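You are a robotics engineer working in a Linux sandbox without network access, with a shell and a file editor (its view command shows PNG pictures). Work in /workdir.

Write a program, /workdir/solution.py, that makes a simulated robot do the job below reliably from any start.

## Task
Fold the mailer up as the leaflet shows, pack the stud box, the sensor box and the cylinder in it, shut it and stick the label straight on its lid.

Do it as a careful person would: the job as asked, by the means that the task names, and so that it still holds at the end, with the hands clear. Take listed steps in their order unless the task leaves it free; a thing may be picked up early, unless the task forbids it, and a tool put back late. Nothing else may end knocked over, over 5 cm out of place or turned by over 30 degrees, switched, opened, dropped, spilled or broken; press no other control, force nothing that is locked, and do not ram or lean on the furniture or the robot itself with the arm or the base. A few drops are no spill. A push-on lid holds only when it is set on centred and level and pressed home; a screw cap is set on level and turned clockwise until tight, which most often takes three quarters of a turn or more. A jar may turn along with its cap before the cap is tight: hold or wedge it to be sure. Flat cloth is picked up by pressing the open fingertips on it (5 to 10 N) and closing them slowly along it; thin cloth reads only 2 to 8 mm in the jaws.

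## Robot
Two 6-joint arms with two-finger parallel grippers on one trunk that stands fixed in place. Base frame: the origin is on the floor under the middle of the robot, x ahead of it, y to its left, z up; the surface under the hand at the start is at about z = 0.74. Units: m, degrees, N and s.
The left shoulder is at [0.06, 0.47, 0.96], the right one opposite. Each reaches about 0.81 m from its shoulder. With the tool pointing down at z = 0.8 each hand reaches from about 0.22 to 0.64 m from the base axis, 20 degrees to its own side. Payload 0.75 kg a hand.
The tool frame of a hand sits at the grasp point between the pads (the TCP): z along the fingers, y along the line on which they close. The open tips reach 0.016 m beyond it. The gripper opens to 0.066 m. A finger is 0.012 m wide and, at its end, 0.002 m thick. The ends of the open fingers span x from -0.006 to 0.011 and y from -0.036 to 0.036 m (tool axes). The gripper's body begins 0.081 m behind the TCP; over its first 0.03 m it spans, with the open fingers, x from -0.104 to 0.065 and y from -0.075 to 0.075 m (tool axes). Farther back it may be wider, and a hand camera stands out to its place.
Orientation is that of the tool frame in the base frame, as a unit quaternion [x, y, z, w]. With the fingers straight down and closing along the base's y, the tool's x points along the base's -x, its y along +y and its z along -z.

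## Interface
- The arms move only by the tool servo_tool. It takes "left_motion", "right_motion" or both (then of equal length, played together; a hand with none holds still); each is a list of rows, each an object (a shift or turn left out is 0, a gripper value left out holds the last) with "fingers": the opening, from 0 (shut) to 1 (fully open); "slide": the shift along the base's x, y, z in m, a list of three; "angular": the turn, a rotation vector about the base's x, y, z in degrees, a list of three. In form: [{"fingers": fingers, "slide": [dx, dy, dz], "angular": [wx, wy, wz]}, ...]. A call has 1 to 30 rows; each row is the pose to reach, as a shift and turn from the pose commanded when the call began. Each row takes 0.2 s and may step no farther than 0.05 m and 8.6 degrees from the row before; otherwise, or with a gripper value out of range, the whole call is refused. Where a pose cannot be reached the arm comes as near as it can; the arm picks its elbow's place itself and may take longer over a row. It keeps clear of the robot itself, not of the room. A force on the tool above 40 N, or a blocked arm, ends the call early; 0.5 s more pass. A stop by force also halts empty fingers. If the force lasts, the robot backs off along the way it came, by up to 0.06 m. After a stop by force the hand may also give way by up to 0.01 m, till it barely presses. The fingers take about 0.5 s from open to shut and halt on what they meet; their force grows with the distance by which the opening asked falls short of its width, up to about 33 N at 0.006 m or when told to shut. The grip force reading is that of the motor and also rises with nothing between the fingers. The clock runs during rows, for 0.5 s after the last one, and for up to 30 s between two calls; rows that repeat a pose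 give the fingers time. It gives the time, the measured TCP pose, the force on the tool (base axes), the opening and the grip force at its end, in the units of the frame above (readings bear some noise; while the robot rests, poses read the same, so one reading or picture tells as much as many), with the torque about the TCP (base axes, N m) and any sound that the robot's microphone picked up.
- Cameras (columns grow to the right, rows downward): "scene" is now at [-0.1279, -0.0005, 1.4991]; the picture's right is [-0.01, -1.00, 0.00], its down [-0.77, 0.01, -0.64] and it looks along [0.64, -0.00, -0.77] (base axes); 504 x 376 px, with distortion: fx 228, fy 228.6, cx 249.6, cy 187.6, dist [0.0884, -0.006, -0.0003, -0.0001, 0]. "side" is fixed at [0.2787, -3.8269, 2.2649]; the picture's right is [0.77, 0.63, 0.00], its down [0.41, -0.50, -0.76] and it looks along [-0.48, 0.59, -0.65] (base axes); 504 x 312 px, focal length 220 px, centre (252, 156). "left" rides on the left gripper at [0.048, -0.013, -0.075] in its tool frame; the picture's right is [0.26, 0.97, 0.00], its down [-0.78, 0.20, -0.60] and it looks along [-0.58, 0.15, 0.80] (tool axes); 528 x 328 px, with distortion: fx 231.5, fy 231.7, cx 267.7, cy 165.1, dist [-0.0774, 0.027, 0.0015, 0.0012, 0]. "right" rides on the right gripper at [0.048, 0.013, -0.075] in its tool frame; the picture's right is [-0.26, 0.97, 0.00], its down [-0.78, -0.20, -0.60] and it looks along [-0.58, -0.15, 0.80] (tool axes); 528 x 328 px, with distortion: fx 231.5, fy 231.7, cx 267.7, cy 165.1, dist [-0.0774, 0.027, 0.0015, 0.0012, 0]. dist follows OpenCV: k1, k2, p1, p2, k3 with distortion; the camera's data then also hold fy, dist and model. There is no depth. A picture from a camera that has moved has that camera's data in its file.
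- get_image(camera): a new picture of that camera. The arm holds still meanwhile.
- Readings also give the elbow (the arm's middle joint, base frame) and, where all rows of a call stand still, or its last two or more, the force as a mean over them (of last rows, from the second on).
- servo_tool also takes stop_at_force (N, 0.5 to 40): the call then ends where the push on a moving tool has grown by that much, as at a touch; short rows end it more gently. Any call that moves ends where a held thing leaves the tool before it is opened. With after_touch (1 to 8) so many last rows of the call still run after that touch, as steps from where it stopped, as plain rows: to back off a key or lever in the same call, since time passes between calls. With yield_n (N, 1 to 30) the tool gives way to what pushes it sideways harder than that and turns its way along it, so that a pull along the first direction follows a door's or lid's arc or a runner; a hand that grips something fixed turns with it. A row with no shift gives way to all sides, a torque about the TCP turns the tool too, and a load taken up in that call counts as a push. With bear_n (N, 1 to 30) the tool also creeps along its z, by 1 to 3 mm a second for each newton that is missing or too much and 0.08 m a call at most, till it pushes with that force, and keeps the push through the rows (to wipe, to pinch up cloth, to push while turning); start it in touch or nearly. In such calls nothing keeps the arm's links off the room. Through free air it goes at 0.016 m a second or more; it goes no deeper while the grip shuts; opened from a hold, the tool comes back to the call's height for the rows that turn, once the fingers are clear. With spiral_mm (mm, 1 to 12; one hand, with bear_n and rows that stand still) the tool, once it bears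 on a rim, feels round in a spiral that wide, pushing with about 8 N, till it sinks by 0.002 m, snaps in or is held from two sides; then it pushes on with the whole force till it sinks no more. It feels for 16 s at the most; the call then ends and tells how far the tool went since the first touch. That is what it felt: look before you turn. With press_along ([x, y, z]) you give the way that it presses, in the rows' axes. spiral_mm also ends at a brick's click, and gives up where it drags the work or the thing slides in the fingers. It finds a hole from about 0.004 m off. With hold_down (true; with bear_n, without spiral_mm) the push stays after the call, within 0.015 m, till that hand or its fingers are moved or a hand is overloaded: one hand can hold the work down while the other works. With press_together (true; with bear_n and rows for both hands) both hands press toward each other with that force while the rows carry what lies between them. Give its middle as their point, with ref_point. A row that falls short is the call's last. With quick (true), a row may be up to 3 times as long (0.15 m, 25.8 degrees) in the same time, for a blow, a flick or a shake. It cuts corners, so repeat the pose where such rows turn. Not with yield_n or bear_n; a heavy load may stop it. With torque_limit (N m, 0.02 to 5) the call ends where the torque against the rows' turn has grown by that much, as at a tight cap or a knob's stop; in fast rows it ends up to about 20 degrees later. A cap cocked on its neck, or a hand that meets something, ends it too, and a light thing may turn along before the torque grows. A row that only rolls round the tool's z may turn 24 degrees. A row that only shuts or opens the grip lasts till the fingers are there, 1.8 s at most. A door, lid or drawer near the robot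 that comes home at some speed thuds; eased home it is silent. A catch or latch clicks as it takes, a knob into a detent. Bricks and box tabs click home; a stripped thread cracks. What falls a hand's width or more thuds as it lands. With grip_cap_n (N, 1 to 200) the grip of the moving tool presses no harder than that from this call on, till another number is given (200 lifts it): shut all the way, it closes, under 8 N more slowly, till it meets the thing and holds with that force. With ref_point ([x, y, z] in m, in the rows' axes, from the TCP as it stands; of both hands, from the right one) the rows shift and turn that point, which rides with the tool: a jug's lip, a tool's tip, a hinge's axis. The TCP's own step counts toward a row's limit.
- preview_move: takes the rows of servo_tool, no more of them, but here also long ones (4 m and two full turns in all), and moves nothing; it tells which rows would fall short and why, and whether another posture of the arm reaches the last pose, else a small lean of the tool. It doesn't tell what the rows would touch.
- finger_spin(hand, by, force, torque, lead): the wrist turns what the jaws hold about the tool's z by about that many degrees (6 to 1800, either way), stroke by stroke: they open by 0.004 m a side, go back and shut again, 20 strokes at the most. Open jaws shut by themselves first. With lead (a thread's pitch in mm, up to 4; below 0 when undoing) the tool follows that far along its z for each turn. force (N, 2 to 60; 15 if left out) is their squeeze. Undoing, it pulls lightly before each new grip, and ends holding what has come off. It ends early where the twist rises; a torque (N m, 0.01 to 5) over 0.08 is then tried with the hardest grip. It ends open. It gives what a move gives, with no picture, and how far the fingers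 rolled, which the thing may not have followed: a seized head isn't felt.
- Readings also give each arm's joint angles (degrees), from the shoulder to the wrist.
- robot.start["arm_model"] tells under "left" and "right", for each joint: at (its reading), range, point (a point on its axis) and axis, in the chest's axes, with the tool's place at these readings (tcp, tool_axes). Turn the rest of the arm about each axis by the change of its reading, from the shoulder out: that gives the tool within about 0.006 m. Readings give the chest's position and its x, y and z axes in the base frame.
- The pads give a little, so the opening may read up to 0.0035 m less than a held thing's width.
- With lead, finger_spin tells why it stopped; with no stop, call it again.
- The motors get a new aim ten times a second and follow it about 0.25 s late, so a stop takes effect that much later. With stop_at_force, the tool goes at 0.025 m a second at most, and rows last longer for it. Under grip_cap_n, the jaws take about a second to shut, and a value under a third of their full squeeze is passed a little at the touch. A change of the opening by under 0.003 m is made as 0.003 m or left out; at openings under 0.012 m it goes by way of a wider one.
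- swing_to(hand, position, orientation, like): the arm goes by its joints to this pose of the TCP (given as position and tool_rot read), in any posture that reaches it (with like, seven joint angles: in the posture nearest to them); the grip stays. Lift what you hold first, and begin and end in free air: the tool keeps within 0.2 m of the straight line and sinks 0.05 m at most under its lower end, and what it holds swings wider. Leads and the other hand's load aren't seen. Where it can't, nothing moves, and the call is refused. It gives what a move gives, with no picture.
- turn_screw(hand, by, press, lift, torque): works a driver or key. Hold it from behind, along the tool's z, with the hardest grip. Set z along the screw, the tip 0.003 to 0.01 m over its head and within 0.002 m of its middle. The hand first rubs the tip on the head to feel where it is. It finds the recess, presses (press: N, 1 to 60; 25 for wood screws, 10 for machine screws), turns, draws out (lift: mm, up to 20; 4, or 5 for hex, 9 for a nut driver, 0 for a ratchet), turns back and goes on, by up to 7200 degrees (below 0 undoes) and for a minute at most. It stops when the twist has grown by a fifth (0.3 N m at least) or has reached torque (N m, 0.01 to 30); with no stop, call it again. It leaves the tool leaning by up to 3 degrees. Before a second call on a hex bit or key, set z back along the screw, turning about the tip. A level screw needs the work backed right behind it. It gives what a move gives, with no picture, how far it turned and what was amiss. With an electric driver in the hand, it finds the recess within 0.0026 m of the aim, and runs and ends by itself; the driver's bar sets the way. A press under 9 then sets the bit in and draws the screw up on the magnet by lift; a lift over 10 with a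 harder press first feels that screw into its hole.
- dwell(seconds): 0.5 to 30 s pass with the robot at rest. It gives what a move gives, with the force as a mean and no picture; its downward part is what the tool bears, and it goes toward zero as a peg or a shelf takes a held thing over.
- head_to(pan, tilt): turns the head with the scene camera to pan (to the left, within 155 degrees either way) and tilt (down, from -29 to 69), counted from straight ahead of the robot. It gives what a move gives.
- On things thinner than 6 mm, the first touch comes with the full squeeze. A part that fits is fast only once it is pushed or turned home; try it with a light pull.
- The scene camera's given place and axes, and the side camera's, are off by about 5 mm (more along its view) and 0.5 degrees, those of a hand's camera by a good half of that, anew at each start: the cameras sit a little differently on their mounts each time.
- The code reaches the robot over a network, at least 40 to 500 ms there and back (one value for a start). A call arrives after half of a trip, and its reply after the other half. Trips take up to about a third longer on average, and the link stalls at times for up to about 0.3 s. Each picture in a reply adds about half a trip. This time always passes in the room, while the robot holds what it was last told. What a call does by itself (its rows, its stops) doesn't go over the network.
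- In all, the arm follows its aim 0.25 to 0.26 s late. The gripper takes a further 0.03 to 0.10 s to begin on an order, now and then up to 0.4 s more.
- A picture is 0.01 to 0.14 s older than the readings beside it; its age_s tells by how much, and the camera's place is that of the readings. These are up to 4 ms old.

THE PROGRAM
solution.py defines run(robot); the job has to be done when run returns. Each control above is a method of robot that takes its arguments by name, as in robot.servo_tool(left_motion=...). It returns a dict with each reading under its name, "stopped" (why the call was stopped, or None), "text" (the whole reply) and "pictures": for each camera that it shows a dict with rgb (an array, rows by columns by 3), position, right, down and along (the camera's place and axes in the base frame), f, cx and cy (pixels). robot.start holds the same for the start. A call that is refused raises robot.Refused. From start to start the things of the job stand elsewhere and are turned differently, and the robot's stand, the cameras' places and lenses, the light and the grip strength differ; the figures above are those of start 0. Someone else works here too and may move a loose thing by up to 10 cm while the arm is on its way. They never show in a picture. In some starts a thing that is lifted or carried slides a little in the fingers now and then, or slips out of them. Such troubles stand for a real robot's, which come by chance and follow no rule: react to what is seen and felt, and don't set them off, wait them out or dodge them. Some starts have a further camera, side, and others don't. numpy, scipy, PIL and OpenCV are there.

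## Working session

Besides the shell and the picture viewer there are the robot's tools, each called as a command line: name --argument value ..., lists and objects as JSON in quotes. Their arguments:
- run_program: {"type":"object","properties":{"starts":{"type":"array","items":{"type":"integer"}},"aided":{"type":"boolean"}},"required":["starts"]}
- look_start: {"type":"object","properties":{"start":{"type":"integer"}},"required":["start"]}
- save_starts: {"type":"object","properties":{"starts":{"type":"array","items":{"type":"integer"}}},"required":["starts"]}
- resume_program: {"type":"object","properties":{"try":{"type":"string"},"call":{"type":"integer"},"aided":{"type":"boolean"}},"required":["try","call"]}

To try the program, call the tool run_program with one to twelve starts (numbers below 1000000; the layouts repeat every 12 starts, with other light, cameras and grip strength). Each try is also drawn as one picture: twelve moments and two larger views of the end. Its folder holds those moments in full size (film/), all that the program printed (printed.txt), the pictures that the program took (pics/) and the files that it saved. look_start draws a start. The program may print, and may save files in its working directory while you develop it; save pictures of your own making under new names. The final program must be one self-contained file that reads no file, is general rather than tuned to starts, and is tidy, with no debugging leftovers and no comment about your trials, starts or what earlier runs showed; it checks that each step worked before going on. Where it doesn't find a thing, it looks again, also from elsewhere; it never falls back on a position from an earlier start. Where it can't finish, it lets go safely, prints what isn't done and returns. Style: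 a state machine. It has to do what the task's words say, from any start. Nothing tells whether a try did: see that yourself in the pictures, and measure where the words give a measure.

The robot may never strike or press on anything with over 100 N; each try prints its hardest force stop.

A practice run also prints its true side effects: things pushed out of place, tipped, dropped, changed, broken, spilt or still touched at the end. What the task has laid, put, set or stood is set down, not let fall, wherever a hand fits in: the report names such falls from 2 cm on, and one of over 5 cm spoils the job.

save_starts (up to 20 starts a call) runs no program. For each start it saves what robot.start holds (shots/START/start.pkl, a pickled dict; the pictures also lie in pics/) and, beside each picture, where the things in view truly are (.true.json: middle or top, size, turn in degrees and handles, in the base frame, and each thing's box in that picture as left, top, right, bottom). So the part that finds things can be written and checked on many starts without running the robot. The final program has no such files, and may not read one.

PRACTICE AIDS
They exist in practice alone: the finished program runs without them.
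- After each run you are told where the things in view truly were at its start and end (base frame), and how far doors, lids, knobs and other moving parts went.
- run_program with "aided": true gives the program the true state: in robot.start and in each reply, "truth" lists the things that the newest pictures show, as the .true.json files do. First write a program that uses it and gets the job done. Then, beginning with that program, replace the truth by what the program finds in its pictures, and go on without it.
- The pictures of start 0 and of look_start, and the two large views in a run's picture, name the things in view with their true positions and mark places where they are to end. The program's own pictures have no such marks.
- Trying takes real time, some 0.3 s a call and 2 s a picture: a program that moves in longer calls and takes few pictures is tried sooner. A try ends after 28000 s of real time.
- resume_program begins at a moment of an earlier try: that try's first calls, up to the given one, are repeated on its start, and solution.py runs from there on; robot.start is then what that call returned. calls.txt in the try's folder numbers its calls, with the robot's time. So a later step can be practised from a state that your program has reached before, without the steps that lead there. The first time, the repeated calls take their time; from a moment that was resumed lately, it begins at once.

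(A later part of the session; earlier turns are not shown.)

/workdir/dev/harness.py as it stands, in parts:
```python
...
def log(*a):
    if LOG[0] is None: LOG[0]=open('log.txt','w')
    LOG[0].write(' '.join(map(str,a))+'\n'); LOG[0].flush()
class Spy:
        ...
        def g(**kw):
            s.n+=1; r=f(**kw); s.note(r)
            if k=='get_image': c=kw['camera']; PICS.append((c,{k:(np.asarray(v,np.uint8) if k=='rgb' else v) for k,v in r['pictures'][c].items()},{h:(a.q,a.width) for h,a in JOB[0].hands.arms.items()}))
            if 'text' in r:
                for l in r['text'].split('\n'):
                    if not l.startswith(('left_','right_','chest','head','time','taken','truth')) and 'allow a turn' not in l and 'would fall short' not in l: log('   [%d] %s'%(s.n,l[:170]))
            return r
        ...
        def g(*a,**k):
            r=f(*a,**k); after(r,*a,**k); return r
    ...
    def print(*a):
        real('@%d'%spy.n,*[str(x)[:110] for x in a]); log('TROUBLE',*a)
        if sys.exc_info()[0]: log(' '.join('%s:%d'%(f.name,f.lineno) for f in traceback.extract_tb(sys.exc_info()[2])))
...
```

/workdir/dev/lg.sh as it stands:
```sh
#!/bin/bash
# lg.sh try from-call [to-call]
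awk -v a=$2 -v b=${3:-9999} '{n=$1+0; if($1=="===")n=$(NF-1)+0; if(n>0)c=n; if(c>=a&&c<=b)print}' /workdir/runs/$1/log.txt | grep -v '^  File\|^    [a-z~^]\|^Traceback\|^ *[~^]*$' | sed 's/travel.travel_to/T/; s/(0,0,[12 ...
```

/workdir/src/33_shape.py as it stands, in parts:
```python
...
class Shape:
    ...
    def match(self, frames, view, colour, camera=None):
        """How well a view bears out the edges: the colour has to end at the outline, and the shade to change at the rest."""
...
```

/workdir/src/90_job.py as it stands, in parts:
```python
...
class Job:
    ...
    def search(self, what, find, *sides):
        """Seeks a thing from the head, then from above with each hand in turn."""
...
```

```bash
cd /workdir; W=170 dev/lg.sh 098_start149 318 470
```

```text
319 SEE (0.4301, 0.0611, -7.9)  ; m(-0,3,2,a-1,t1)  | 
320 left_lock.relax m(27,15,2,a-15,t0) Rbe=72 | r(28,-95,37)e(1,2,0)f(-3,-4,1)w2
321 left_lock.grip m(34,17,1,a-18,t0) Rbe=68 | r(28,-95,37)e(1,2,1)f(-2,-5,0)w30
322 left_lock.back_off m(34,17,1,a-18,t0)  | r(8,-101,80)e(-1,-1,-3)f(3,6,-2)w30
323 T m(34,17,1,a-18,t0)  | r(32,-224,149)e(1,-1,-1)f(5,4,-1)w66
326 SEE (0.4659, 0.0744, -25.9) fr:91 ba:87 !Rbe:87/68 ; m(0,-1,1,a-0,t0)  | 
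=== right side call 326 t=598
327 T m(0,-1,1,a-0,t0)  | l(1,94,103)e(1,-1,3)f(-7,1,-0)w34
328 hold_box.hold_side_wall m(0,-1,1,a-0,t0)  | l(2,93,37)e(2,-2,1)f(0,0,2)w34
331 hold_side_wall.grip m(0,-3,2,a-0,t0)  | l(1,95,37)e(1,-1,1)f(-1,0,0)w9
332 step.right_side m(-2,-1,3,a0,t0)  | l(-3,94,37)e(-3,-1,0)f(3,-4,-1)w9
333 step.right_side m(-3,-1,2,a0,t0)  | l(-3,95,35)e(-3,-0,0)f(-0,1,5)w9
334 T m(-3,-0,2,a0,t0)  | r(1,-225,148)e(1,0,-2)f(5,4,-0)w66
337 SEE (0.3511, 0.1091, 0.3)  ; m(1,1,2,a-0,t0)  | 
338 T m(1,1,1,a-0,t0)  | r(-0,-217,53)e(-0,-1,-1)f(0,1,2)w42
339 lift_inner_wall.lift_edge m(1,1,1,a-0,t0)  | r(-1,-217,12)e(-1,-2,-1)f(1,1,2)w42
343 lift_inner_wall.lift_edge m(1,1,1,a-0,t0)  | r(2,-215,5)e(2,0,1)f(0,1,1)w42
344 lift_inner_wall.lift_edge m(2,3,1,a-1,t0)  | r(2,-208,4)e(2,0,-0)f(-3,-13,1)w43
345 lift_inner_wall.lift_edge m(3,5,1,a-1,t0) Ro=3 | r(2,-205,10)e(2,1,0)f(2,-9,-3)w44
346 lift_inner_wall.lift_edge m(3,6,1,a-1,t0) Ri=83 Ro=-0 Rt=8 | r(3,-146,67)e(3,1,1)f(-2,-6,6)w42
347 lift.lift_inner_wall m(3,5,1,a-1,t0) Ri=40 Rt=1 | r(4,-202,70)e(4,1,2)f(3,4,-2)w42
348 T m(3,5,1,a-1,t0)  | r(1,-223,151)e(3,2,1)f(3,3,-2)w66
351 SEE (0.3530, 0.1130, 0.1) Rt:17 Ri:23 ; m(1,1,1,a-1,t0)  | 
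352 crease_side.press m(1,1,1,a-1,t0)  | l(1,95,35)e(-1,3,-0)f(0,2,18)w9
353 T m(1,1,1,a-1,t0)  | r(-7,-215,80)e(3,1,4)f(2,1,2)w48
355 crease_side.pinch_inner_wall m(1,1,1,a-1,t0)  | r(1,-191,27)e(1,2,0)f(-2,-2,3)w48
356 pinch_inner_wall.sweep m(1,-0,1,a-0,t0) Ri=57 Ro=4 Rt=4 | r(2,-184,32)e(2,-1,-1)f(-2,-5,0)w2
357 crease_side.crease_side_wall m(1,1,3,a-0,t1) Li=95 Lt=85 Rbe=89 Ri=5 Ro=88 Rt=-3 | r(2,-100,103)e(2,-2,-2)f(-2,-8,1)w2
358 crease_side_wall.grip m(1,1,3,a-0,t1)  | r(1,-100,103)e(1,-2,-2)f(-3,-7,-0)w3
359 crease_side.crease_side_wall m(1,1,1,a-1,t0) Ri=11 | r(-1,-102,60)e(-1,-4,-5)f(2,-2,4)w3
360 crease_side_wall.relax m(1,1,1,a-1,t0)  | r(-1,-102,59)e(-0,-0,-0)f(-0,-0,3)w3
361 crease_side_wall.grip m(1,1,1,a-0,t0) Ri=21 Ro=82 Rt=-1 | r(-1,-105,56)e(-0,-3,-4)f(-2,-3,1)w13
362 crease_side.crease_side_wall m(1,1,2,a-0,t0) Ri=14 Ro=90 | r(1,-97,61)e(1,1,-2)f(2,1,-4)w10
366 crease_side_wall.grip m(1,1,1,a-0,t0) Rfe=90 Ri=8 | r(1,-100,64)e(0,-0,0)f(-2,-9,5)w3
367 crease_side.crease_side_wall m(1,1,1,a-0,t0) Rbe=85 Rfe=88 Ri=4 Ro=52 Rt=25 | r(1,-139,53)e(1,-1,3)f(3,5,-0)w2
368 crease_side_wall.grip m(1,1,1,a-0,t0) Ri=19 Ro=49 | r(0,-139,52)e(0,-0,2)f(2,3,-2)w44
369 crease_side_wall.back_off m(1,1,1,a-0,t0)  | r(-19,-152,132)e(-2,1,0)f(4,5,-1)w44
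370 T m(1,1,1,a-0,t0)  | r(-2,-224,150)e(-2,1,-0)f(3,4,-1)w66
373 SEE (0.3537, 0.1135, 0.4) Ro:48 Rt:26 Ri:22/18 ; m  | 
=== right lock call 373 t=691
374 T m  | r(-1,-196,125)e(-2,2,1)f(3,4,-2)w20
375 lock_side.raise_side_wall m  | r(-0,-193,65)e(-1,1,1)f(-0,0,1)w20
376 raise_side_wall.sweep m Ri=41 Ro=90 Rt=42 | r(2,-90,67)e(0,1,6)f(-4,-7,4)w28
377 roll_side_wall.sweep m Ri=73 Rt=70 | r(1,-86,35)e(1,0,6)f(-0,-2,4)w34
378 squeeze_side_wall.sweep m(2,2,1,a-0,t0) Ri=77 Rt=72 | r(3,-83,23)e(3,0,6)f(-5,-12,5)w35
379 squeeze_side_wall.sweep m(2,2,1,a-0,t0) Ri=112 Rt=68 | r(4,-95,21)e(4,-0,4)f(5,8,-1)w8
380 wipe_side_wall.grip m(2,2,1,a-0,t0) Ri=102 Rt=65 | r(3,-96,19)e(3,-1,2)f(3,7,-3)w31
381 lock_side.wipe_side_wall m(1,1,1,a-0,t0) Rt=62 | r(-0,-97,27)e(-0,-2,-1)f(1,3,-3)w31
385 wipe_side_wall.grip m(1,1,2,a-0,t0) Ri=114 Rt=66 | r(0,-97,27)e(1,-1,0)f(-2,-1,1)w8
386 wipe_side_wall.grip m(1,1,2,a-0,t0)  | r(0,-97,27)e(1,-1,0)f(-1,-2,0)w8
387 lock_side.wipe_side_wall m(2,1,1,a-0,t0)  | r(2,-96,25)e(2,-1,17)f(-8,-14,28)w9
388 wipe_side_wall.relax m(2,1,2,a1,t0)  | r(2,-97,27)e(-0,-1,1)f(-1,1,-3)w8
389 wipe_side_wall.grip m(2,1,1,a1,t0) Ri=104 Rt=61 | r(3,-97,27)e(1,-2,2)f(1,3,-2)w31
390 lock_side.wipe_side_wall m(2,0,1,a1,t0) Ri=100 Ro=88 Rt=58 | r(3,-94,32)e(3,1,4)f(-0,0,-2)w31
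394 wipe_side_wall.grip m(1,-1,2,a-0,t0) Ri=116 Rt=64 | r(-3,-99,23)e(-2,-3,-3)f(2,6,0)w8
395 wipe_side_wall.grip m(1,-1,2,a-0,t0)  | r(-3,-99,23)e(-2,-3,-3)f(2,5,1)w8
396 lock_side.wipe_side_wall m(2,0,1,a-0,t0) Ro=90 | r(-1,-98,23)e(-1,-3,15)f(-11,-17,28)w8
397 wipe_side_wall.relax m(1,-1,1,a-0,t0)  | r(-4,-98,22)e(-2,-1,-0)f(5,10,-2)w8
398 leave_side_wall.grip m(1,-1,1,a-0,t0) Ri=106 Rt=61 | r(-4,-100,23)e(-3,-2,0)f(1,1,-2)w30
399 lock_side.leave_side_wall m(0,-1,1,a-0,t0) Ri=69 Ro=52 Rt=38 | r(-2,-98,82)e(-2,-3,-3)f(-1,0,-2)w30
400 T m(0,-1,1,a-0,t0)  | r(-2,-228,148)e(-1,-3,-2)f(2,3,-1)w66
403 SEE (0.3535, 0.1123, 0.5) Ro:51 Rt:35 Ri:72 ; m(1,0,1,a-1,t0)  | 
TROUBLE right lock: the right wall did not lock
step:2353 right_lock:2138 lock_side:1938
404 attempt.relax m(1,0,1,a-1,t0)  | r(-2,-229,147)e(0,-2,-2)f(5,4,-0)w66
405 attempt.grip m(1,0,1,a-1,t0)  | r(-3,-229,147)e(0,-3,-1)f(4,3,-0)w66
406 attempt.back_off m(1,0,1,a-1,t0)  | r(-2,-248,216)e(1,-3,-0)f(-0,1,-2)w66
407 attempt.relax m(1,0,2,a-1,t0)  | l(1,95,34)e(-0,-0,0)f(3,-2,0)w8
408 attempt.grip m(1,0,1,a-1,t0)  | l(-0,96,33)e(-1,1,-1)f(3,-3,-2)w34
409 attempt.back_off m(1,0,1,a-1,t0)  | l(-14,92,105)e(-0,-2,2)f(1,0,-4)w34
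410 T m(1,0,1,a-1,t0)  | l(1,224,150)e(-1,-1,0)f(4,-2,-1)w66
411 T m(1,0,1,a-1,t0)  | r(-0,-229,148)e(2,-4,-2)f(0,1,2)w66
414 SEE (0.3529, 0.1115, 0.3) fr:93 ba:87 li:-47 Ro:51 Rt:32 Ri:75 Rfe:83/88 !Rbe:123/85 ; m(1,1,1,a-0,t0)  | 
=== right side call 414 t=760
415 T m(1,1,1,a-0,t0)  | l(-1,94,103)e(-1,-1,3)f(-3,3,1)w34
416 hold_box.hold_side_wall m(1,1,1,a-0,t0)  | l(-1,92,38)e(-1,-3,2)f(1,-0,2)w34
420 hold_side_wall.grip m(2,0,2,a-0,t0)  | l(2,95,37)e(0,1,0)f(2,-1,1)w8
421 step.right_side m(1,2,2,a0,t0)  | l(1,97,37)e(1,2,-0)f(-2,2,2)w8
422 step.right_side m(3,1,2,a0,t0)  | l(3,96,37)e(3,1,2)f(-1,0,10)w8
423 T m(3,1,2,a0,t0)  | r(0,-230,144)e(0,-5,-6)f(2,3,-2)w66
428 SEE (0.3571, 0.1104, 0.4)  ; m(1,0,2,a-0,t0)  | 
=== right lock call 428 t=781
429 T m(1,0,1,a-0,t0)  | r(4,-171,107)e(-0,-0,2)f(1,-0,1)w50
430 lock_side.raise_side_wall m(1,0,1,a-0,t0)  | r(2,-165,48)e(-2,1,3)f(-2,-2,2)w50
   [431] stopped in row 10 (right hand): the held thing left the tool; the commanded pose is now the measured one
432 raise_side_wall.sweep m(2,0,1,a-0,t0) Ri=76 Ro=90 Rt=42 | l(2,96,37)e(3,1,2)f(-2,4,9)w8 r(3,-91,57)e(1,-0,-1)f(-3,-5,2)w26
433 roll_side_wall.sweep m(2,1,1,a-0,t0) ba=90 Ri=94 Ro=88 Rt=54 | r(-0,-87,29)e(-0,-1,-0)f(-4,-7,2)w34
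434 squeeze_side_wall.sweep m(2,1,1,a-0,t0) Ri=97 Ro=90 | r(2,-84,17)e(2,-1,0)f(-5,-12,6)w36
435 squeeze_side_wall.sweep m(2,1,1,a-0,t0) Ri=117 Rt=63 | r(1,-97,13)e(2,-2,-4)f(5,10,-2)w8
436 wipe_side_wall.grip m(2,1,1,a-0,t0) Ri=108 Rt=60 | r(1,-97,13)e(1,-2,-4)f(4,8,-3)w30
437 lock_side.wipe_side_wall m(2,1,1,a-0,t0) Ri=110 Rt=58 | r(-1,-98,22)e(-1,-3,-6)f(1,2,-3)w30
441 wipe_side_wall.grip m(2,0,1,a-0,t0) Ri=117 Rt=63 | r(1,-97,25)e(0,-1,-2)f(-3,-3,2)w8
442 wipe_side_wall.grip m(2,0,1,a-0,t0)  | r(1,-97,25)e(0,-1,-2)f(-2,-3,3)w8
443 lock_side.wipe_side_wall m(3,1,1,a-0,t0)  | r(2,-96,24)e(2,-1,16)f(-10,-17,28)w8
444 wipe_side_wall.relax m(3,1,2,a-0,t0)  | r(2,-96,24)e(-0,-0,-0)f(2,6,-3)w8
445 wipe_side_wall.grip m(3,1,1,a-0,t0) Ri=107 Rt=60 | r(3,-97,25)e(0,-1,0)f(2,6,-3)w30
446 lock_side.wipe_side_wall m(3,1,1,a-0,t0)  | r(0,-96,27)e(0,-1,-1)f(1,1,-3)w30
450 wipe_side_wall.grip m(4,1,1,a-0,t0) Ri=118 | r(3,-96,27)e(1,-2,-1)f(-3,-6,5)w8
451 wipe_side_wall.grip m(4,1,1,a-0,t0)  | r(3,-96,27)e(1,-2,-1)f(-3,-6,6)w8
452 lock_side.wipe_side_wall m(4,1,1,a-0,t0) Rt=62 | r(4,-96,24)e(4,-1,16)f(-8,-14,25)w9
453 wipe_side_wall.relax m(4,1,3,a1,t1)  | r(5,-96,26)e(1,-0,2)f(-1,0,-4)w8
454 leave_side_wall.grip m(4,1,1,a1,t0) Ri=106 Rt=57 | r(7,-97,27)e(3,-0,3)f(-1,1,-3)w31
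455 lock_side.leave_side_wall m(2,-1,2,a-0,t0) Ri=71 Ro=52 Rt=38 | r(2,-98,84)e(2,-3,-1)f(0,-0,-3)w30
456 T m(2,-1,2,a-0,t0)  | r(0,-228,148)e(2,-3,-2)f(4,5,-1)w66
459 SEE (0.3580, 0.1093, 0.4) Ro:51 Rt:35 Ri:72 ; m(1,0,2,a-0,t0)  | 
TROUBLE right lock: the right wall did not lock
step:2353 right_lock:2138 lock_side:1938
460 attempt.relax m(1,0,1,a-0,t0)  | r(2,-229,147)e(3,-3,-1)f(4,3,-1)w66
461 attempt.grip m(1,0,1,a-0,t0)  | r(2,-229,147)e(3,-3,-1)f(4,3,-0)w66
462 attempt.back_off m(1,0,1,a-0,t0)  | r(-1,-248,215)e(1,-3,-1)f(1,2,-3)w66
463 attempt.relax m(1,0,1,a-0,t0)  | l(2,95,36)e(0,-0,0)f(-3,3,6)w8
464 attempt.grip m(1,0,1,a-0,t0)  | l(2,95,36)e(0,-0,-1)f(-2,2,1)w34
465 attempt.back_off m(1,0,1,a-0,t0)  | l(-15,95,103)e(-1,-1,-2)f(-0,0,-4)w34
466 T m(1,0,1,a-0,t0)  | l(-1,226,148)e(-2,1,-2)f(3,-2,-1)w66
467 T m(1,0,1,a-0,t0)  | r(1,-227,147)e(3,-2,-3)f(0,-1,2)w66
470 SEE (0.3584, 0.1082, 0.3) fr:93 ba:89 li:-46 Ro:51 Rt:33 Ri:77 Rfe:83/88 !Rbe:127/86 ; m(1,1,1,a-0,t0)  | 
=== right side call 470 t=854
```

```bash
cd /workdir; cat > dev/st1.py <<'E'
import re,glob,sys
rows=[]
for d in sorted(glob.glob('runs/09[238]_start*'))+[g for a in sys.argv[1:] for g in sorted(glob.glob('runs/%s_start*'%a))]:
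    F={}; cur={}
    for l in open(d+'/log.txt'):
        if 'heard' in l and cur.get('S'): cur['clk']=cur.get('clk','')+'c%d@%s '%(l.count('click'),cur.get('w',0))
        m=re.match(r'(\d+) (\S+)',l)
        if not m: continue
        tail=l.split(';')[-1]
        for k,v in re.findall(r'\b([A-Za-z]+)=(-?\d+)',tail): F[k]=int(v)
        h=re.search(r'\| ([lr])\((-?\d+),(-?\d+),(-?\d+)\)e\((.*?)\)f\((.*?)\)w(\d+)',l)
        if not h: continue
        S=h[1].upper(); tag=m[2]; g=lambda:(F.get(S+'t',0),F.get(S+'i',0))
        if tag=='lift.lift_inner_wall':
            if cur.get('S')!=S or 'roll' in cur: cur=dict(S=S,d=d[5:]); rows.append(cur)
            cur['lift']=g()
        if cur.get('S')!=S: continue
        if tag=='crease_side_wall.grip': cur['n']=cur.get('n',0)+1
        if tag=='crease_side_wall.grip' and cur['n']==3: cur['clamp']=(abs(int(h[3])),int(h[4]),int(h[7])); cur['ear']=F.get(S+'be')
        if tag=='crease_side_wall.back_off': cur.setdefault('crease',g())
        if tag=='raise_side_wall.sweep': cur.setdefault('raise',g())
        if tag=='roll_side_wall.sweep': cur.setdefault('roll',g())
        if tag=='squeeze_side_wall.sweep' and 'wipe' not in cur: cur['sq']=g()
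        if tag=='lock_side.wipe_side_wall': cur['w']=cur.get('w',0)+1
        if tag=='lock_side.wipe_side_wall' and cur['w']%2==0 and cur['w']<5: cur['wipe']=cur.get('wipe','')+'z%s f(%s) t%d; '%(h[4],h[6],g()[0])
for r in sorted(rows,key=lambda r:(r['S'],r.get('roll',(0,0))[0])): print(r['d'].replace('start',''),r['S'],*['%s%s'%(k[:2],str(r.get(k,'')).replace(' ','')) for k in('lift','clamp','crease','raise','roll','sq')],r.get('wipe'),r.get('clk'))
E
python3 dev/st1.py
```

```text
098_150 L li(1,40) cl(97,65,3) cr(23,18) ra(42,40) ro(77,66) sq(71,109) z24 f(-10,9,32) t79;  c2@2 
093_136 L li(1,42) cl(98,63,2) cr(24,17) ra(45,38) ro(80,66) sq(70,110) z21 f(-3,4,23) t78; z9 f(3,-1,9) t80;  c2@3 
093_138 L li(2,40) cl(98,64,2) cr(25,16) ra(51,37) ro(83,61) sq(70,110) z11 f(2,-2,10) t82;  c2@1 
093_143 L li(0,39) cl(99,63,2) cr(23,17) ra(55,43) ro(83,65) sq(72,108) z7 f(2,-3,8) t81;  c2@1 
098_153 L li(1,38) cl(99,63,2) cr(23,16) ra(49,36) ro(84,59) sq(70,110) z7 f(-3,5,11) t81;  c2@1 
092_124 L li(1,42) cl(99,64,3) cr(26,16) ra(51,41) ro(86,64) sq(69,111) z23 f(-8,6,28) t80;  c2@1 
092_125 L li(1,40) cl(100,64,2) cr(26,17) ra(50,41) ro(86,64) sq(72,108) z14 f(0,1,16) t81;  c2@1 
092_129 L li(1,37) cl(99,63,2) cr(25,16) ra(52,36) ro(90,57) sq(70,110) z8 f(0,-3,9) t82;  c2@1 
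093_142 L li(1,30) cl(100,63,2) cr(23,17) ra(49,35) ro(93,51) sq(83,85) z10 f(2,1,10) t85; z9 f(2,-1,10) t78;  c2@5 
092_127 L li(1,31) cl(97,66,3) cr(26,16) ra(52,36) ro(96,51) sq(70,110) z6 f(1,-3,9) t82;  c2@1 
093_133 L li(0,23) cl(99,63,2) cr(22,14) ra(57,31) ro(96,47) sq(70,110) z26 f(-7,7,29) t80;  c2@1 
092_120 L li(0,27) cl(98,63,3) cr(24,14) ra(54,31) ro(97,49) sq(70,110) z7 f(2,-4,8) t82;  c2@1 
092_126 L li(10,14) cl(100,63,2) cr(27,3) ra(70,16) ro(97,51) sq(70,110) z7 f(-1,-1,8) t84;  c2@1 
092_121 L li(0,29) cl(98,64,2) cr(23,15) ra(50,33) ro(98,46) sq(70,110) z24 f(-6,7,29) t79;  c2@2 
092_130 L li(18,8) cl(98,65,4) cr(28,4) ra(65,13) ro(98,48) sq(70,110) z12 f(-2,2,15) t81;  c2@1 
093_135 L li(0,24) cl(98,63,3) cr(26,16) ra(56,32) ro(98,45) sq(74,106) z7 f(-3,1,9) t84;  c2@1 
093_141 L li(7,19) cl(98,64,2) cr(27,12) ra(63,25) ro(98,46) sq(70,110) z6 f(-1,3,9) t82;  c2@1 
098_146 L li(0,26) cl(99,64,2) cr(25,14) ra(60,30) ro(98,45) sq(70,110) z18 f(-0,4,20) t80;  c2@1 
098_147 L li(1,28) cl(96,65,3) cr(28,15) ra(64,35) ro(98,46) sq(71,109) z11 f(3,-1,12) t83;  c2@1 
098_149 L li(3,25) cl(99,64,2) cr(26,13) ra(63,29) ro(98,49) sq(70,110) z14 f(-4,6,17) t81;  c2@1 
098_151 L li(1,27) cl(98,64,2) cr(24,16) ra(55,32) ro(98,45) sq(69,107) z14 f(-4,5,19) t82;  c2@1 
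098_152 L li(14,12) cl(98,65,4) cr(24,6) ra(68,16) ro(98,44) sq(70,110) z7 f(1,-1,9) t82;  c2@1 
098_154 L li(1,29) cl(99,63,3) cr(27,15) ra(56,31) ro(98,47) sq(71,109) z18 f(-8,7,19) t80;  c2@1 
098_155 L li(0,24) cl(99,66,2) cr(24,15) ra(54,33) ro(98,43) sq(85,81) z9 f(-0,-2,14) t75; z5 f(0,2,9) t84;  c2@3 
092_122 L li(1,28) cl(99,64,2) cr(25,14) ra(61,33) ro(99,50) sq(70,110) z24 f(-8,5,27) t80;  c2@1 
092_123 L li(7,18) cl(99,63,2) cr(23,12) ra(59,24) ro(99,47) sq(78,91) z5 f(0,-1,8) t83;  c2@1 
092_131 L li(18,7) cl(99,64,4) cr(25,4) ra(68,14) ro(99,47) sq(73,107) z7 f(2,-2,8) t85;  c2@1 
093_132 L li(14,11) cl(99,63,2) cr(26,2) ra(72,11) ro(99,46) sq(71,109) z9 f(4,-2,9) t81;  c2@1 
093_134 L li(3,26) cl(99,63,2) cr(28,6) ra(65,24) ro(99,45) sq(72,108) z8 f(2,-2,9) t83;  c2@1 
093_137 L li(12,14) cl(100,64,2) cr(26,8) ra(65,20) ro(99,42) sq(70,110) z11 f(-3,6,14) t80;  c2@1 
093_139 L li(3,25) cl(99,62,2) cr(25,-1) ra(65,20) ro(99,44) sq(70,110) z7 f(-2,3,9) t82;  c2@1 
093_140 L li(14,12) cl(99,64,3) cr(28,5) ra(66,17) ro(99,44) sq(71,109) z8 f(1,1,8) t81;  c2@1 
098_144 L li(18,8) cl(100,66,3) cr(27,4) ra(67,16) ro(99,43) sq(71,109) z7 f(2,-4,7) t83;  c2@1 
098_145 L li(13,12) cl(98,65,2) cr(28,8) ra(65,21) ro(99,42) sq(70,110) z9 f(-1,2,9) t82;  c2@1 
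098_148 L li(19,7) cl(102,59,2) cr(21,-2) ra(66,10) ro(99,43) sq(70,110) z13 f(3,-2,14) t81;  c2@1 
098_144 R li(18,8) cl(101,65,23) cr(73,0) ra ro sq None None
092_124 R li(1,40) cl(99,63,3) cr(24,17) ra(38,34) ro(53,47) sq(69,111) z26 f(-9,-16,27) t80;  c2@1 
092_126 R li(1,39) cl(99,66,2) cr(25,16) ra(38,34) ro(55,46) sq(70,110) z10 f(1,-2,10) t80;  c2@2 
098_149 R li(1,40) cl(100,64,3) cr(25,19) ra(42,41) ro(70,73) sq(68,112) z25 f(-8,-14,28) t66; z23 f(-11,-17,28) t64;  None
098_151 R li(1,40) cl(99,64,2) cr(16,18) ra(40,40) ro(70,79) sq(70,112) z10 f(0,1,16) t76; z16 f(0,-1,15) t76;  c2@4 
092_120 R li(9,15) cl(100,62,2) cr(24,6) ra(50,16) ro(72,23) sq(72,109) z4 f(-1,-2,10) t84;  c2@1 
093_137 R li(1,39) cl(100,61,3) cr(23,17) ra(42,37) ro(73,67) sq(69,111) z24 f(-5,-9,22) t72; z13 f(0,-3,16) t77;  c2@4 
098_152 R li(1,41) cl(100,62,2) cr(26,18) ra(49,41) ro(75,68) sq(69,111) z8 f(0,-0,8) t76; z7 f(-1,-2,9) t81;  c2@3 
098_148 R li(1,39) cl(100,64,2) cr(24,17) ra(45,37) ro(76,65) sq(69,111) z21 f(-1,-5,20) t68; z4 f(1,2,7) t76;  c2@4 
093_135 R li(1,41) cl(99,62,2) cr(23,18) ra(47,40) ro(77,68) sq(69,111) z21 f(-2,-4,18) t79; z7 f(-2,-5,8) t79;  c2@3 
093_136 R li(0,38) cl(98,66,3) cr(23,16) ra(54,41) ro(81,66) sq(71,110) z18 f(1,-1,17) t79; z4 f(1,2,7) t82;  c2@3 
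093_140 R li(1,39) cl(100,63,2) cr(21,16) ra(56,39) ro(83,62) sq(69,111) z18 f(-3,-6,21) t76; z7 f(0,0,8) t81;  c2@3 
098_146 R li(1,41) cl(99,64,4) cr(24,16) ra(57,41) ro(84,64) sq(70,110) z22 f(-6,-13,26) t75; z9 f(2,1,8) t80;  c2@3 
092_122 R li(1,30) cl(100,63,2) cr(21,14) ra(47,30) ro(93,48) sq(74,106) z21 f(-1,-5,20) t80;  c2@1 
092_127 R li(1,27) cl(100,66,2) cr(16,13) ra(46,29) ro(96,43) sq(70,110) z25 f(-4,-11,24) t80;  c2@1 
098_150 R li(0,27) cl(98,66,3) cr(22,13) ra(49,29) ro(96,45) sq(73,108) z16 f(-6,-9,20) t81;  c2@1 
098_155 R li(0,28) cl(98,64,2) cr(23,14) ra(50,31) ro(96,46) sq(76,96) z10 f(-2,-2,9) t83;  c2@1 
093_133 R li(0,28) cl(99,64,3) cr(23,13) ra(57,31) ro(97,44) sq(70,110) z24 f(-8,-12,31) t80;  c2@1 
093_139 R li(0,24) cl(99,65,2) cr(21,13) ra(49,29) ro(97,40) sq(71,109) z24 f(-8,-17,25) t80;  c2@1 
092_129 R li(1,30) cl(99,65,2) cr(23,14) ra(57,31) ro(98,50) sq(73,107) z27 f(-10,-12,30) t78;  c2@1 
093_138 R li(3,24) cl(98,64,2) cr(24,13) ra(50,27) ro(98,41) sq(71,109) z13 f(-7,-14,16) t81;  c2@1 
098_147 R li(2,24) cl(99,64,2) cr(26,12) ra(55,29) ro(98,44) sq(71,109) z27 f(-10,-16,28) t80;  c2@1 
098_154 R li(0,30) cl(100,65,3) cr(21,14) ra(61,33) ro(98,46) sq(71,109) z24 f(-7,-14,27) t80;  c2@1 
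092_121 R li(1,27) cl(100,64,2) cr(25,14) ra(59,29) ro(99,45) sq(70,110) z9 f(2,3,11) t85;  c2@1 
092_123 R li(14,10) cl(97,67,4) cr(23,5) ra(61,14) ro(99,40) sq(76,94) z12 f(-1,-3,10) t71; z9 f(-2,-6,8) t82;  c2@3 
092_125 R li(3,23) cl(99,63,2) cr(23,14) ra(54,29) ro(99,42) sq(74,106) z6 f(2,2,8) t84;  c2@1 
092_130 R li(17,6) cl(99,62,2) cr(28,-1) ra(74,7) ro(99,47) sq(70,110) z21 f(-4,-10,21) t80;  c2@1 
092_131 R li(17,8) cl(100,62,2) cr(24,5) ra(70,14) ro(99,45) sq(75,97) z7 f(1,4,8) t83;  c2@1 
093_132 R li(6,20) cl(99,68,3) cr(24,12) ra(51,26) ro(99,40) sq(71,109) z15 f(-2,-8,15) t80;  c2@1 
093_134 R li(2,25) cl(99,65,2) cr(22,13) ra(53,29) ro(99,43) sq(70,110) z23 f(-4,-4,21) t80;  c2@1 
093_141 R li(12,12) cl(100,60,3) cr(23,8) ra(63,18) ro(99,42) sq(73,107) z7 f(0,1,10) t85;  c2@1 
093_142 R li(16,7) cl(98,64,3) cr(26,5) ra(69,13) ro(99,50) sq(75,97) z5 f(2,3,10) t83;  c2@1 
093_143 R li(3,23) cl(98,64,2) cr(21,14) ra(54,29) ro(99,42) sq(73,107) z8 f(-2,-2,8) t84;  c2@1 
098_145 R li(15,10) cl(100,65,2) cr(28,-1) ra(74,8) ro(99,41) sq(70,110) z21 f(-6,-14,23) t80;  c2@1 
098_153 R li(0,26) cl(99,65,2) cr(21,14) ra(54,30) ro(99,42) sq(71,109) z8 f(1,4,10) t85;  c2@1 
```

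```bash
cd /workdir; for d in runs/098_start* runs/093_start13[2-9]; do grep -B1 'lift.lift_inner_wall' $d/log.txt | grep -v '^--' | sed 's/lift_inner_wall.lift_edge//; s/lift.lift_inner_wall//; s/m([^)]*)//' | awk 'NR%2{printf "%s  =>", $0; next}{sub(/\|.*/,""); print}' ; done | cut -c1-140
```

```text
275   Li=22 Lo=14 Lt=44 | l(-2,152,60)e(-2,2,-6)f(-3,6,2)w42  =>276   Li=8 Lo=0 Lt=18 
384   Ri=22 Ro=12 Rt=44 | r(-2,-151,58)e(-2,-2,-8)f(-5,-8,1)w42  =>385   Ri=8 Ro=-0 Rt=18 
262   Li=30 Lo=13 Lt=35 | l(-4,153,60)e(-4,3,-5)f(-4,5,2)w42  =>263   Li=12 Lo=-0 Lt=13 
367   Ri=26 Ro=13 Rt=38 | r(-3,-151,58)e(-3,-4,-8)f(-3,-7,1)w42  =>368   Ri=10 Ro=-0 Rt=15 
280   Li=57 Lo=10 Lt=14 | l(-3,155,60)e(-3,4,-6)f(-5,5,1)w42  =>281   Li=26 Lo=0 Lt=0 
384   Ri=85 Rt=6 | r(3,-147,68)e(3,2,2)f(-2,-6,7)w42  =>385   Ri=41 Rt=1 
264   Li=61 Lo=10 Lt=14 | l(-2,151,60)e(-2,1,-6)f(-4,4,1)w42  =>265   Li=28 Lo=-0 Lt=1 
375   Ri=55 Ro=10 Rt=15 | r(-3,-152,58)e(-3,-4,-8)f(-4,-7,2)w42  =>376   Ri=24 Ro=-0 Rt=2 
238   Li=20 Lo=14 Lt=46 | l(-4,151,60)e(-4,1,-6)f(-5,5,2)w42  =>239   Li=7 Lo=0 Lt=19 
345   Ri=82 Rt=7 | r(-0,-150,66)e(-0,-0,0)f(-4,-7,7)w42  =>346   Ri=39 Rt=1 
240   Li=56 Lo=11 Lt=16 | l(-3,153,60)e(-3,3,-6)f(-4,4,3)w42  =>241   Li=25 Lo=0 Lt=3 
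346   Ri=83 Ro=-0 Rt=8 | r(3,-146,67)e(3,1,1)f(-2,-6,6)w42  =>347   Ri=40 Rt=1 
238   Li=82 Lt=6 | l(1,150,67)e(1,0,1)f(-3,4,6)w42  =>239   Li=40 Lt=1 
346   Ri=60 Ro=9 Rt=14 | r(-1,-151,58)e(-1,-3,-8)f(-3,-7,1)w42  =>347   Ri=27 Ro=0 Rt=0 
240   Li=59 Lo=11 Lt=14 | l(-3,153,61)e(-3,2,-5)f(-5,4,1)w42  =>241   Li=27 Lo=0 Lt=1 
351   Ri=82 Rt=6 | r(-1,-149,67)e(-1,0,1)f(-4,-6,7)w42  =>352   Ri=40 Rt=1 
241   Li=30 Lo=13 Lt=36 | l(-5,153,59)e(-5,3,-7)f(-5,5,1)w42  =>242   Li=12 Lo=0 Lt=14 
350   Ri=84 Rt=6 | r(2,-146,67)e(2,1,1)f(-1,-7,6)w42  =>351   Ri=41 Rt=1 
244   Li=76 Lo=2 Lt=10 | l(-3,151,62)e(-3,1,-4)f(-4,3,1)w42  =>245   Li=38 Lo=0 Lt=1 
352   Ri=58 Ro=9 Rt=14 | r(-3,-153,56)e(-3,-4,-10)f(-3,-7,2)w42  =>353   Ri=26 Ro=-0 Rt=0 
265   Li=63 Lo=10 Lt=14 | l(-3,151,61)e(-3,1,-5)f(-6,5,2)w42  =>266   Li=29 Lo=0 Lt=1 
371   Ri=64 Ro=8 Rt=13 | r(-2,-149,61)e(-1,-1,-5)f(-4,-7,1)w42  =>372   Ri=30 Rt=0 
303   Li=24 | l(-4,151,61)e(-4,1,-5)f(-4,3,1)w42  =>304    
421   Ri=62 Ro=8 Rt=13 | r(-2,-153,59)e(-2,-4,-7)f(-5,-7,2)w42  =>422   Ri=28 Ro=-0 Rt=0 
265   Li=27 Lo=14 Lt=36 | l(-4,153,58)e(-4,3,-8)f(-3,3,1)w42  =>266   Li=11 Lo=0 Lt=14 
375   Ri=48 Ro=12 Rt=19 | r(-4,-153,58)e(-4,-3,-8)f(-4,-7,1)w42  =>376   Ri=20 Ro=-0 Rt=6 
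257   Li=23 | l(-5,150,60)e(-5,1,-6)f(-4,2,-0)w42  =>258    
364   Ri=61 Ro=9 Rt=13 | r(-3,-151,59)e(-3,-3,-7)f(-3,-7,1)w42  =>365   Ri=28 Rt=0 
291   Li=57 Lo=11 Lt=16 | l(-3,153,59)e(-3,2,-7)f(-4,6,1)w42  =>292   Li=26 Lo=0 Lt=3 
403   Ri=56 Ro=11 Rt=15 | r(-3,-151,57)e(-3,-3,-9)f(-4,-8,1)w42  =>404   Ri=25 Ro=-0 Rt=2 
252   Li=24 | l(-4,148,61)e(-4,-2,-4)f(-4,3,1)w42  =>253    
359   Ri=83 Rt=6 | r(0,-148,68)e(0,0,2)f(-3,-6,7)w42  =>360   Ri=41 Rt=1 
242   Li=85 Lt=5 | l(2,149,68)e(2,-1,2)f(-4,3,8)w42  =>243   Li=42 Lt=1 
365   Ri=80 Rt=8 | r(-2,-148,67)e(-2,-0,1)f(-3,-7,6)w42  =>366   Ri=38 Rt=0 
246   Li=34 Lo=13 Lt=32 | l(-4,153,60)e(-4,3,-6)f(-4,5,2)w43  =>247   Li=14 Lo=0 Lt=12 
352   Ri=80 Rt=9 | r(1,-146,68)e(1,1,2)f(-2,-6,5)w42  =>353   Ri=39 Rt=1 
258   Li=81 Lt=8 | l(2,151,67)e(2,1,2)f(-3,5,6)w42  =>259   Li=40 Lt=2 
365   Ri=54 Ro=11 Rt=16 | r(-2,-152,57)e(-2,-4,-9)f(-4,-8,1)w42  =>366   Ri=24 Ro=-0 Rt=3 
237   Li=56 Lo=12 Lt=16 | l(-2,153,60)e(-2,2,-6)f(-5,5,2)w42  =>238   Li=25 Lo=0 Lt=3 
348   Ri=54 Ro=12 Rt=14 | r(-3,-154,60)e(-3,-4,-6)f(-3,-7,1)w42  =>349   Ri=24 Ro=-0 Rt=0 
```

```bash
cd /workdir; W=230 dev/lg.sh 098_start150 535 586; echo; W=200 dev/lg.sh 098_start148 560 700 | sed -n '/=== take label/,$p' | head -90
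```

```text
537 SEE (0.3430, 0.0878, -4.0) li:90 fl:84/88 ; m(2,0,1,a-0,t0)  | 
=== take label call 537 t=979
538 rest.travel_to m(2,0,1,a-0,t0)  | l(-96,337,240)e(1,1,0)f(3,0,0)w66
539 rest.travel_to m(2,0,1,a-0,t0)  | r(-38,-524,237)e(-1,-2,-3)f(4,0,0)w66
  label 540 ['scene'] (0.5329, -0.3011, 35.8) true(4,1,-0,a1.2,t0) 75
   [541] every row is in reach
542 T m(2,0,1,a-0,t0)  | r(236,-455,94)e(-1,-2,-4)f(-8,0,2)w26
  label 543 ['right'] (0.5292, -0.3032, 36.2) true(8,1,1,a0.8,t0) 74
544 step.take_label m(2,0,1,a-0,t0)  | r(227,-448,84)e(-1,-3,-7)f(9,-2,-3)w26
546 step.take_label m(2,0,1,a-0,t0)  | r(215,-423,76)e(-1,0,-1)f(9,-0,-3)w26
547 take_label.grip m(2,0,1,a-0,t0)  | r(214,-421,83)e(-1,3,6)f(-0,-2,4)w0
548 take_label.grip m(2,0,1,a-0,t0)  | r(214,-421,83)e(-1,3,7)f(2,-1,2)w0
549 step.take_label m(2,0,1,a-0,t0)  | r(214,-420,85)e(-1,3,-0)f(6,0,-3)w0
550 step.take_label m(2,0,1,a-0,t0)  | r(214,-421,133)e(-1,3,-1)f(0,0,-2)w0
  label 551 ['right'] None None
=== lay label call 551 t=1014
552 T m(2,0,1,a-0,t0)  | r(-27,-56,145)e(1,1,-1)f(2,2,-4)w0
556 T m(2,0,1,a-0,t0)  | l(7,236,150)e(3,0,0)f(-1,0,2)w66
559 SEE (0.3415, 0.0876, -4.4)  ; m(4,1,1,a0,t0)  | 
  heldlabel 561 (0.0044, -0.0004, 1.1) (0.3416, 0.0679, -4.0) true(1,-1,64,a2.0,t24)
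562 step.lay_label !r:deck -11 m(4,1,1,a0,t0)  | r(-33,-51,113)e(-0,1,3)f(-1,-2,2)w0
563 settle.settle !r:deck -11 m(4,1,1,a0,t0)  | r(-31,-52,111)e(1,-0,1)f(0,-2,2)w0
564 settle.settle !r:deck -11 m(4,1,1,a0,t0)  | r(-32,-52,109)e(0,-0,-1)f(2,3,-4)w0
565 settle.settle !r:deck -11 m(4,1,1,a0,t0)  | r(-34,-52,111)e(-1,0,0)f(2,2,-0)w0
   [566] right hand out of reach, approached as far as the arm can: row 3 (row 3: the arm would meet the robot's body; short by 0.006 m and 0.0 degrees)
566 step.lay_label !r:deck -12 m(4,1,1,a0,t0)  | l(7,237,150)e(4,1,0)f(-1,-1,0)w66 r(-33,-52,104)e(0,0,0)f(-1,-3,2)w0
TROUBLE lay label: a move was cut short (out of reach)
step:2353 lay_label:2269 go:1132 play:1122 played:2495 play:323 send:361
567 attempt.relax m(4,1,1,a0,t0)  | l(10,238,151)e(3,1,1)f(-4,-1,0)w66
568 attempt.grip m(4,1,1,a0,t0)  | l(11,239,150)e(4,2,0)f(-3,-1,-0)w66
569 attempt.back_off m(4,1,1,a0,t0)  | l(5,277,208)e(1,-0,1)f(0,-1,-3)w66
=== lay label call 569 t=1036
570 T !r:deck -9 m(4,1,1,a0,t0)  | r(-27,-59,136)e(1,-2,-10)f(1,4,-5)w0
571 travel_to.settle !r:deck -5 m(4,1,1,a0,t0)  | r(-29,-57,145)e(-1,0,-1)f(1,3,-3)w0
572 T m(4,1,1,a0,t0)  | l(4,238,150)e(2,2,0)f(1,1,2)w66
575 SEE (0.3420, 0.0883, -4.3)  ; m(3,-0,1,a0,t0)  | 
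  heldlabel 577 (0.0038, -0.0004, 0.5) (0.3400, 0.0677, -4.4) true(-1,-2,60,a2.4,t25)
578 step.lay_label !r:deck -9 m(3,-0,1,a0,t0)  | r(-29,-52,116)e(2,0,5)f(-1,-3,3)w0
579 settle.settle !r:deck -9 m(3,-0,1,a0,t0)  | r(-32,-52,109)e(-1,1,-2)f(-1,-3,2)w0
580 settle.settle !r:deck -9 m(3,-0,1,a0,t0)  | r(-33,-52,106)e(-1,0,-4)f(-0,3,-4)w0
581 settle.settle !r:deck -9 m(3,-0,1,a0,t0)  | r(-29,-52,111)e(2,0,1)f(2,2,-3)w0
   [582] right hand out of reach, approached as far as the arm can: row 3 (row 3: the arm would meet the robot's body; short by 0.004 m and 0.0 degrees)
582 step.lay_label !r:deck -9 m(3,-0,1,a0,t0)  | l(3,236,148)e(1,1,-2)f(-0,1,2)w66 r(-31,-52,105)e(-0,0,0)f(-2,-3,3)w0
TROUBLE lay label: a move was cut short (out of reach)
step:2353 lay_label:2269 go:1132 play:1122 played:2495 play:323 send:361
583 attempt.relax m(3,-0,1,a0,t0)  | l(5,237,148)e(1,2,-0)f(-3,-1,-0)w66
584 attempt.grip m(3,-0,1,a0,t0)  | l(5,238,148)e(2,2,-0)f(-2,0,0)w66
585 attempt.back_off m(3,-0,1,a0,t0)  | l(1,279,205)e(1,3,-0)f(1,-1,-3)w66
=== lay label call 585 t=1050
586 T !r:deck -7 m(3,-0,1,a0,t0)  | r(-28,-59,136)e(-0,-2,-10)f(1,3,-5)w0

=== take label call 593 t=1076
594 rest.travel_to   | l(-73,340,239)e(0,0,-1)f(4,-1,-0)w66
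595 rest.travel_to   | r(-80,-521,238)e(-1,-1,-2)f(3,1,1)w66
  label 596 ['scene'] (0.2619, -0.2610, -13.7) true(3,2,-0,a0.7,t0) 75
   [598] every row is in reach
599 T   | l(-102,-269,93)e(-0,1,0)f(-1,4,2)w26
  label 600 ['left'] (0.2747, -0.2786, -12.9) true(-13,17,1,a-0.1,t0) 74
601 step.take_label   | l(-91,-297,88)e(-1,1,1)f(-3,5,2)w26
603 step.take_label !l:feeder -9   | l(-91,-325,75)e(1,1,-1)f(-3,7,2)w26
604 take_label.grip !l:feeder -9   | l(-91,-327,78)e(1,-1,1)f(-2,10,5)w12
605 take_label.grip !l:feeder -11   | l(-91,-327,78)e(1,-1,1)f(-1,9,5)w12
606 step.take_label !l:feeder -11   | l(-91,-327,78)e(1,-1,1)f(-3,11,6)w12
TROUBLE take label: the fingers have met the feeder
step:2353 take_label:2242
607 attempt.relax   | r(-83,-523,236)e(-0,-1,-1)f(3,1,2)w66
608 attempt.grip   | r(-83,-523,236)e(-0,-1,-2)f(3,1,1)w66
609 attempt.back_off   | r(-84,-523,305)e(-2,-1,-3)f(1,1,-2)w66
610 attempt.relax !l:feeder -13   | l(-91,-328,79)e(-0,-1,1)f(-2,9,2)w11
611 attempt.grip !l:feeder -13   | l(-91,-328,79)e(0,-0,0)f(-1,4,2)w36
612 attempt.back_off   | l(-86,-261,100)e(1,1,-4)f(2,-7,-3)w36
613 T   | l(23,236,148)e(1,1,-2)f(4,-1,-1)w66
614 T   | r(17,-235,146)e(-1,0,-4)f(-4,-3,1)w66
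617 SEE (0.3452, 0.0905, 0.4) fr:91 ba:90 li:89 fl:81 Lw:88/95 !Rw:76/95 ;   | 
=== take label call 617 t=1134
618 rest.travel_to   | l(-73,340,238)e(0,0,-2)f(3,-1,0)w66
619 rest.travel_to   | r(-80,-521,238)e(-1,-1,-2)f(3,1,0)w66
  label 620 ['scene'] (0.2619, -0.2613, -13.9) true(4,2,-0,a0.9,t0) 75
   [622] every row is in reach
623 T   | l(-100,-269,93)e(0,1,0)f(-1,5,2)w26
  label 624 ['left'] (0.2741, -0.2774, -12.6) true(-12,15,1,a-0.4,t0) 74
625 step.take_label   | l(-92,-297,87)e(-1,1,-0)f(-3,6,3)w26
626 step.take_label !l:feeder -7   | l(-91,-325,76)e(1,0,-1)f(-2,7,2)w26
627 take_label.grip !l:feeder -7   | l(-91,-327,78)e(1,-2,1)f(-2,9,5)w12
628 take_label.grip !l:feeder -9   | l(-92,-327,78)e(1,-2,1)f(-3,10,5)w12
629 step.take_label !l:feeder -9   | l(-92,-327,78)e(1,-2,1)f(-2,9,5)w12
TROUBLE take label: the fingers have met the feeder
step:2353 take_label:2242
630 attempt.relax   | r(-84,-523,236)e(-2,-0,-2)f(3,1,2)w66
631 attempt.grip   | r(-84,-523,236)e(-2,-1,-2)f(4,-0,1)w66
632 attempt.back_off   | r(-84,-523,305)e(-2,-1,-3)f(0,1,-3)w66
633 attempt.relax !l:feeder -11   | l(-92,-328,79)e(-0,-1,1)f(-5,16,4)w11
634 attempt.grip !l:feeder -11   | l(-91,-328,78)e(0,-1,-1)f(-1,5,2)w36
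635 attempt.back_off   | l(-87,-262,101)e(2,0,-4)f(2,-7,-4)w36
636 T   | l(23,235,148)e(2,0,-2)f(1,-0,3)w66
637 T   | r(18,-235,148)e(-0,-0,-2)f(-4,-3,1)w66
640 SEE (0.3456, 0.0908, 0.4) fr:91 ba:90 li:89 fl:82 !Lw:77/95 !Rw:76/95 ;   | 
=== take label call 640 t=1192
641 rest.travel_to   | l(-73,340,238)e(-0,0,-2)f(3,-0,-0)w66
642 rest.travel_to   | r(-79,-520,238)e(0,-0,-2)f(5,1,1)w66
  label 643 ['scene'] (0.2620, -0.2622, -13.7) true(3,3,-0,a0.7,t0) 75
   [645] every row is in reach
646 T   | l(-99,-271,91)e(2,0,-1)f(-2,5,4)w26
  label 647 ['left'] (0.2711, -0.2725, -12.0) true(-8,11,-3,a-1.0,t0) 78
648 step.take_label   | l(-95,-293,90)e(0,-0,-1)f(-2,5,3)w26
649 step.take_label   | l(-96,-321,80)e(0,-0,-1)f(-2,6,3)w26
650 take_label.grip   | l(-97,-324,87)e(-1,-3,7)f(-2,6,6)w0
651 take_label.grip   | l(-97,-324,87)e(-1,-3,7)f(-2,7,6)w0
652 step.take_label   | l(-98,-321,88)e(-2,-1,-2)f(2,-7,-4)w0
653 step.take_label   | l(-98,-321,133)e(-1,-0,-5)f(2,-4,-3)w0
  label 654 ['left'] None None
=== lay label call 654 t=1225
655 T   | l(-27,16,143)e(1,-1,-3)f(1,-2,1)w0
657 T   | r(17,-235,147)e(-2,0,-3)f(-4,-4,1)w66
660 SEE (0.3453, 0.0886, 0.6) !Lw:77/95 !Rw:77/95 ; m(1,3,1,a0,t0)  | 
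  heldlabel 662 (-0.0032, 0.0102, -2.5) (0.3457, 0.0708, 0.4) true(-6,15,62,a-3.4,t25)
663 step.lay_label m(7,-5,1,a1,t0)  | l(-20,1,131)e(5,-1,20)f(-5,12,26)w0
   [664] stops so far: 1, the hardest at 50 N
   [664] stopped in row 2 (left hand): the force on the tool passed its limit at 50 N (the readings are from after the stop); the commanded pose is now the measured one
TROUBLE lay label: a move was cut short (stopped in row 2 (left hand): the force on the tool passed its limit at 50 N (the readings are from after the stop); the commanded pose is now the measured one
step:2353 lay_label:2268 settle:1169 settle:372 played:2495 play:323 send:361
   [665] stops so far: 1, the hardest at 50 N
665 attempt.relax m(7,-7,1,a1,t0)  | r(17,-232,147)e(0,0,-0)f(-1,-0,1)w66
   [666] stops so far: 1, the hardest at 50 N
666 attempt.grip m(7,-7,1,a1,t0)  | r(17,-232,148)e(0,0,0)f(-2,-0,-1)w66
   [667] stops so far: 1, the hardest at 50 N
667 attempt.back_off m(7,-7,1,a1,t0)  | r(16,-272,203)e(-0,-0,-3)f(-0,0,-3)w66
=== lay label call 667 t=1242
   [668] stops so far: 1, the hardest at 50 N
668 T m(7,-7,1,a1,t0)  | l(-29,18,142)e(-1,1,-4)f(2,-2,-5)w0
   [669] stops so far: 1, the hardest at 50 N
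   [670] stops so far: 1, the hardest at 50 N
670 T m(7,-7,1,a1,t0)  | r(17,-235,148)e(-1,0,-2)f(2,1,2)w66
673 SEE (0.3509, 0.0802, 2.1) !Lw:77/95 !Rw:75/95 ; m(2,1,1,a-0,t0)  | 
=== lay label call 673 t=1246
   [674] stops so far: 1, the hardest at 50 N
674 T m(2,1,1,a-0,t0)  | l(-28,16,149)e(0,-1,3)f(-2,2,3)w0
   [675] stops so far: 1, the hardest at 50 N
   [676] stops so far: 1, the hardest at 50 N
676 T m(2,1,1,a-0,t0)  | r(10,-236,146)e(-2,-0,-4)f(0,-0,0)w66
679 SEE (0.3519, 0.0789, 2.0) !Lw:77/95 !Rw:75/95 ; m(1,3,1,a-0,t0)  | 
```

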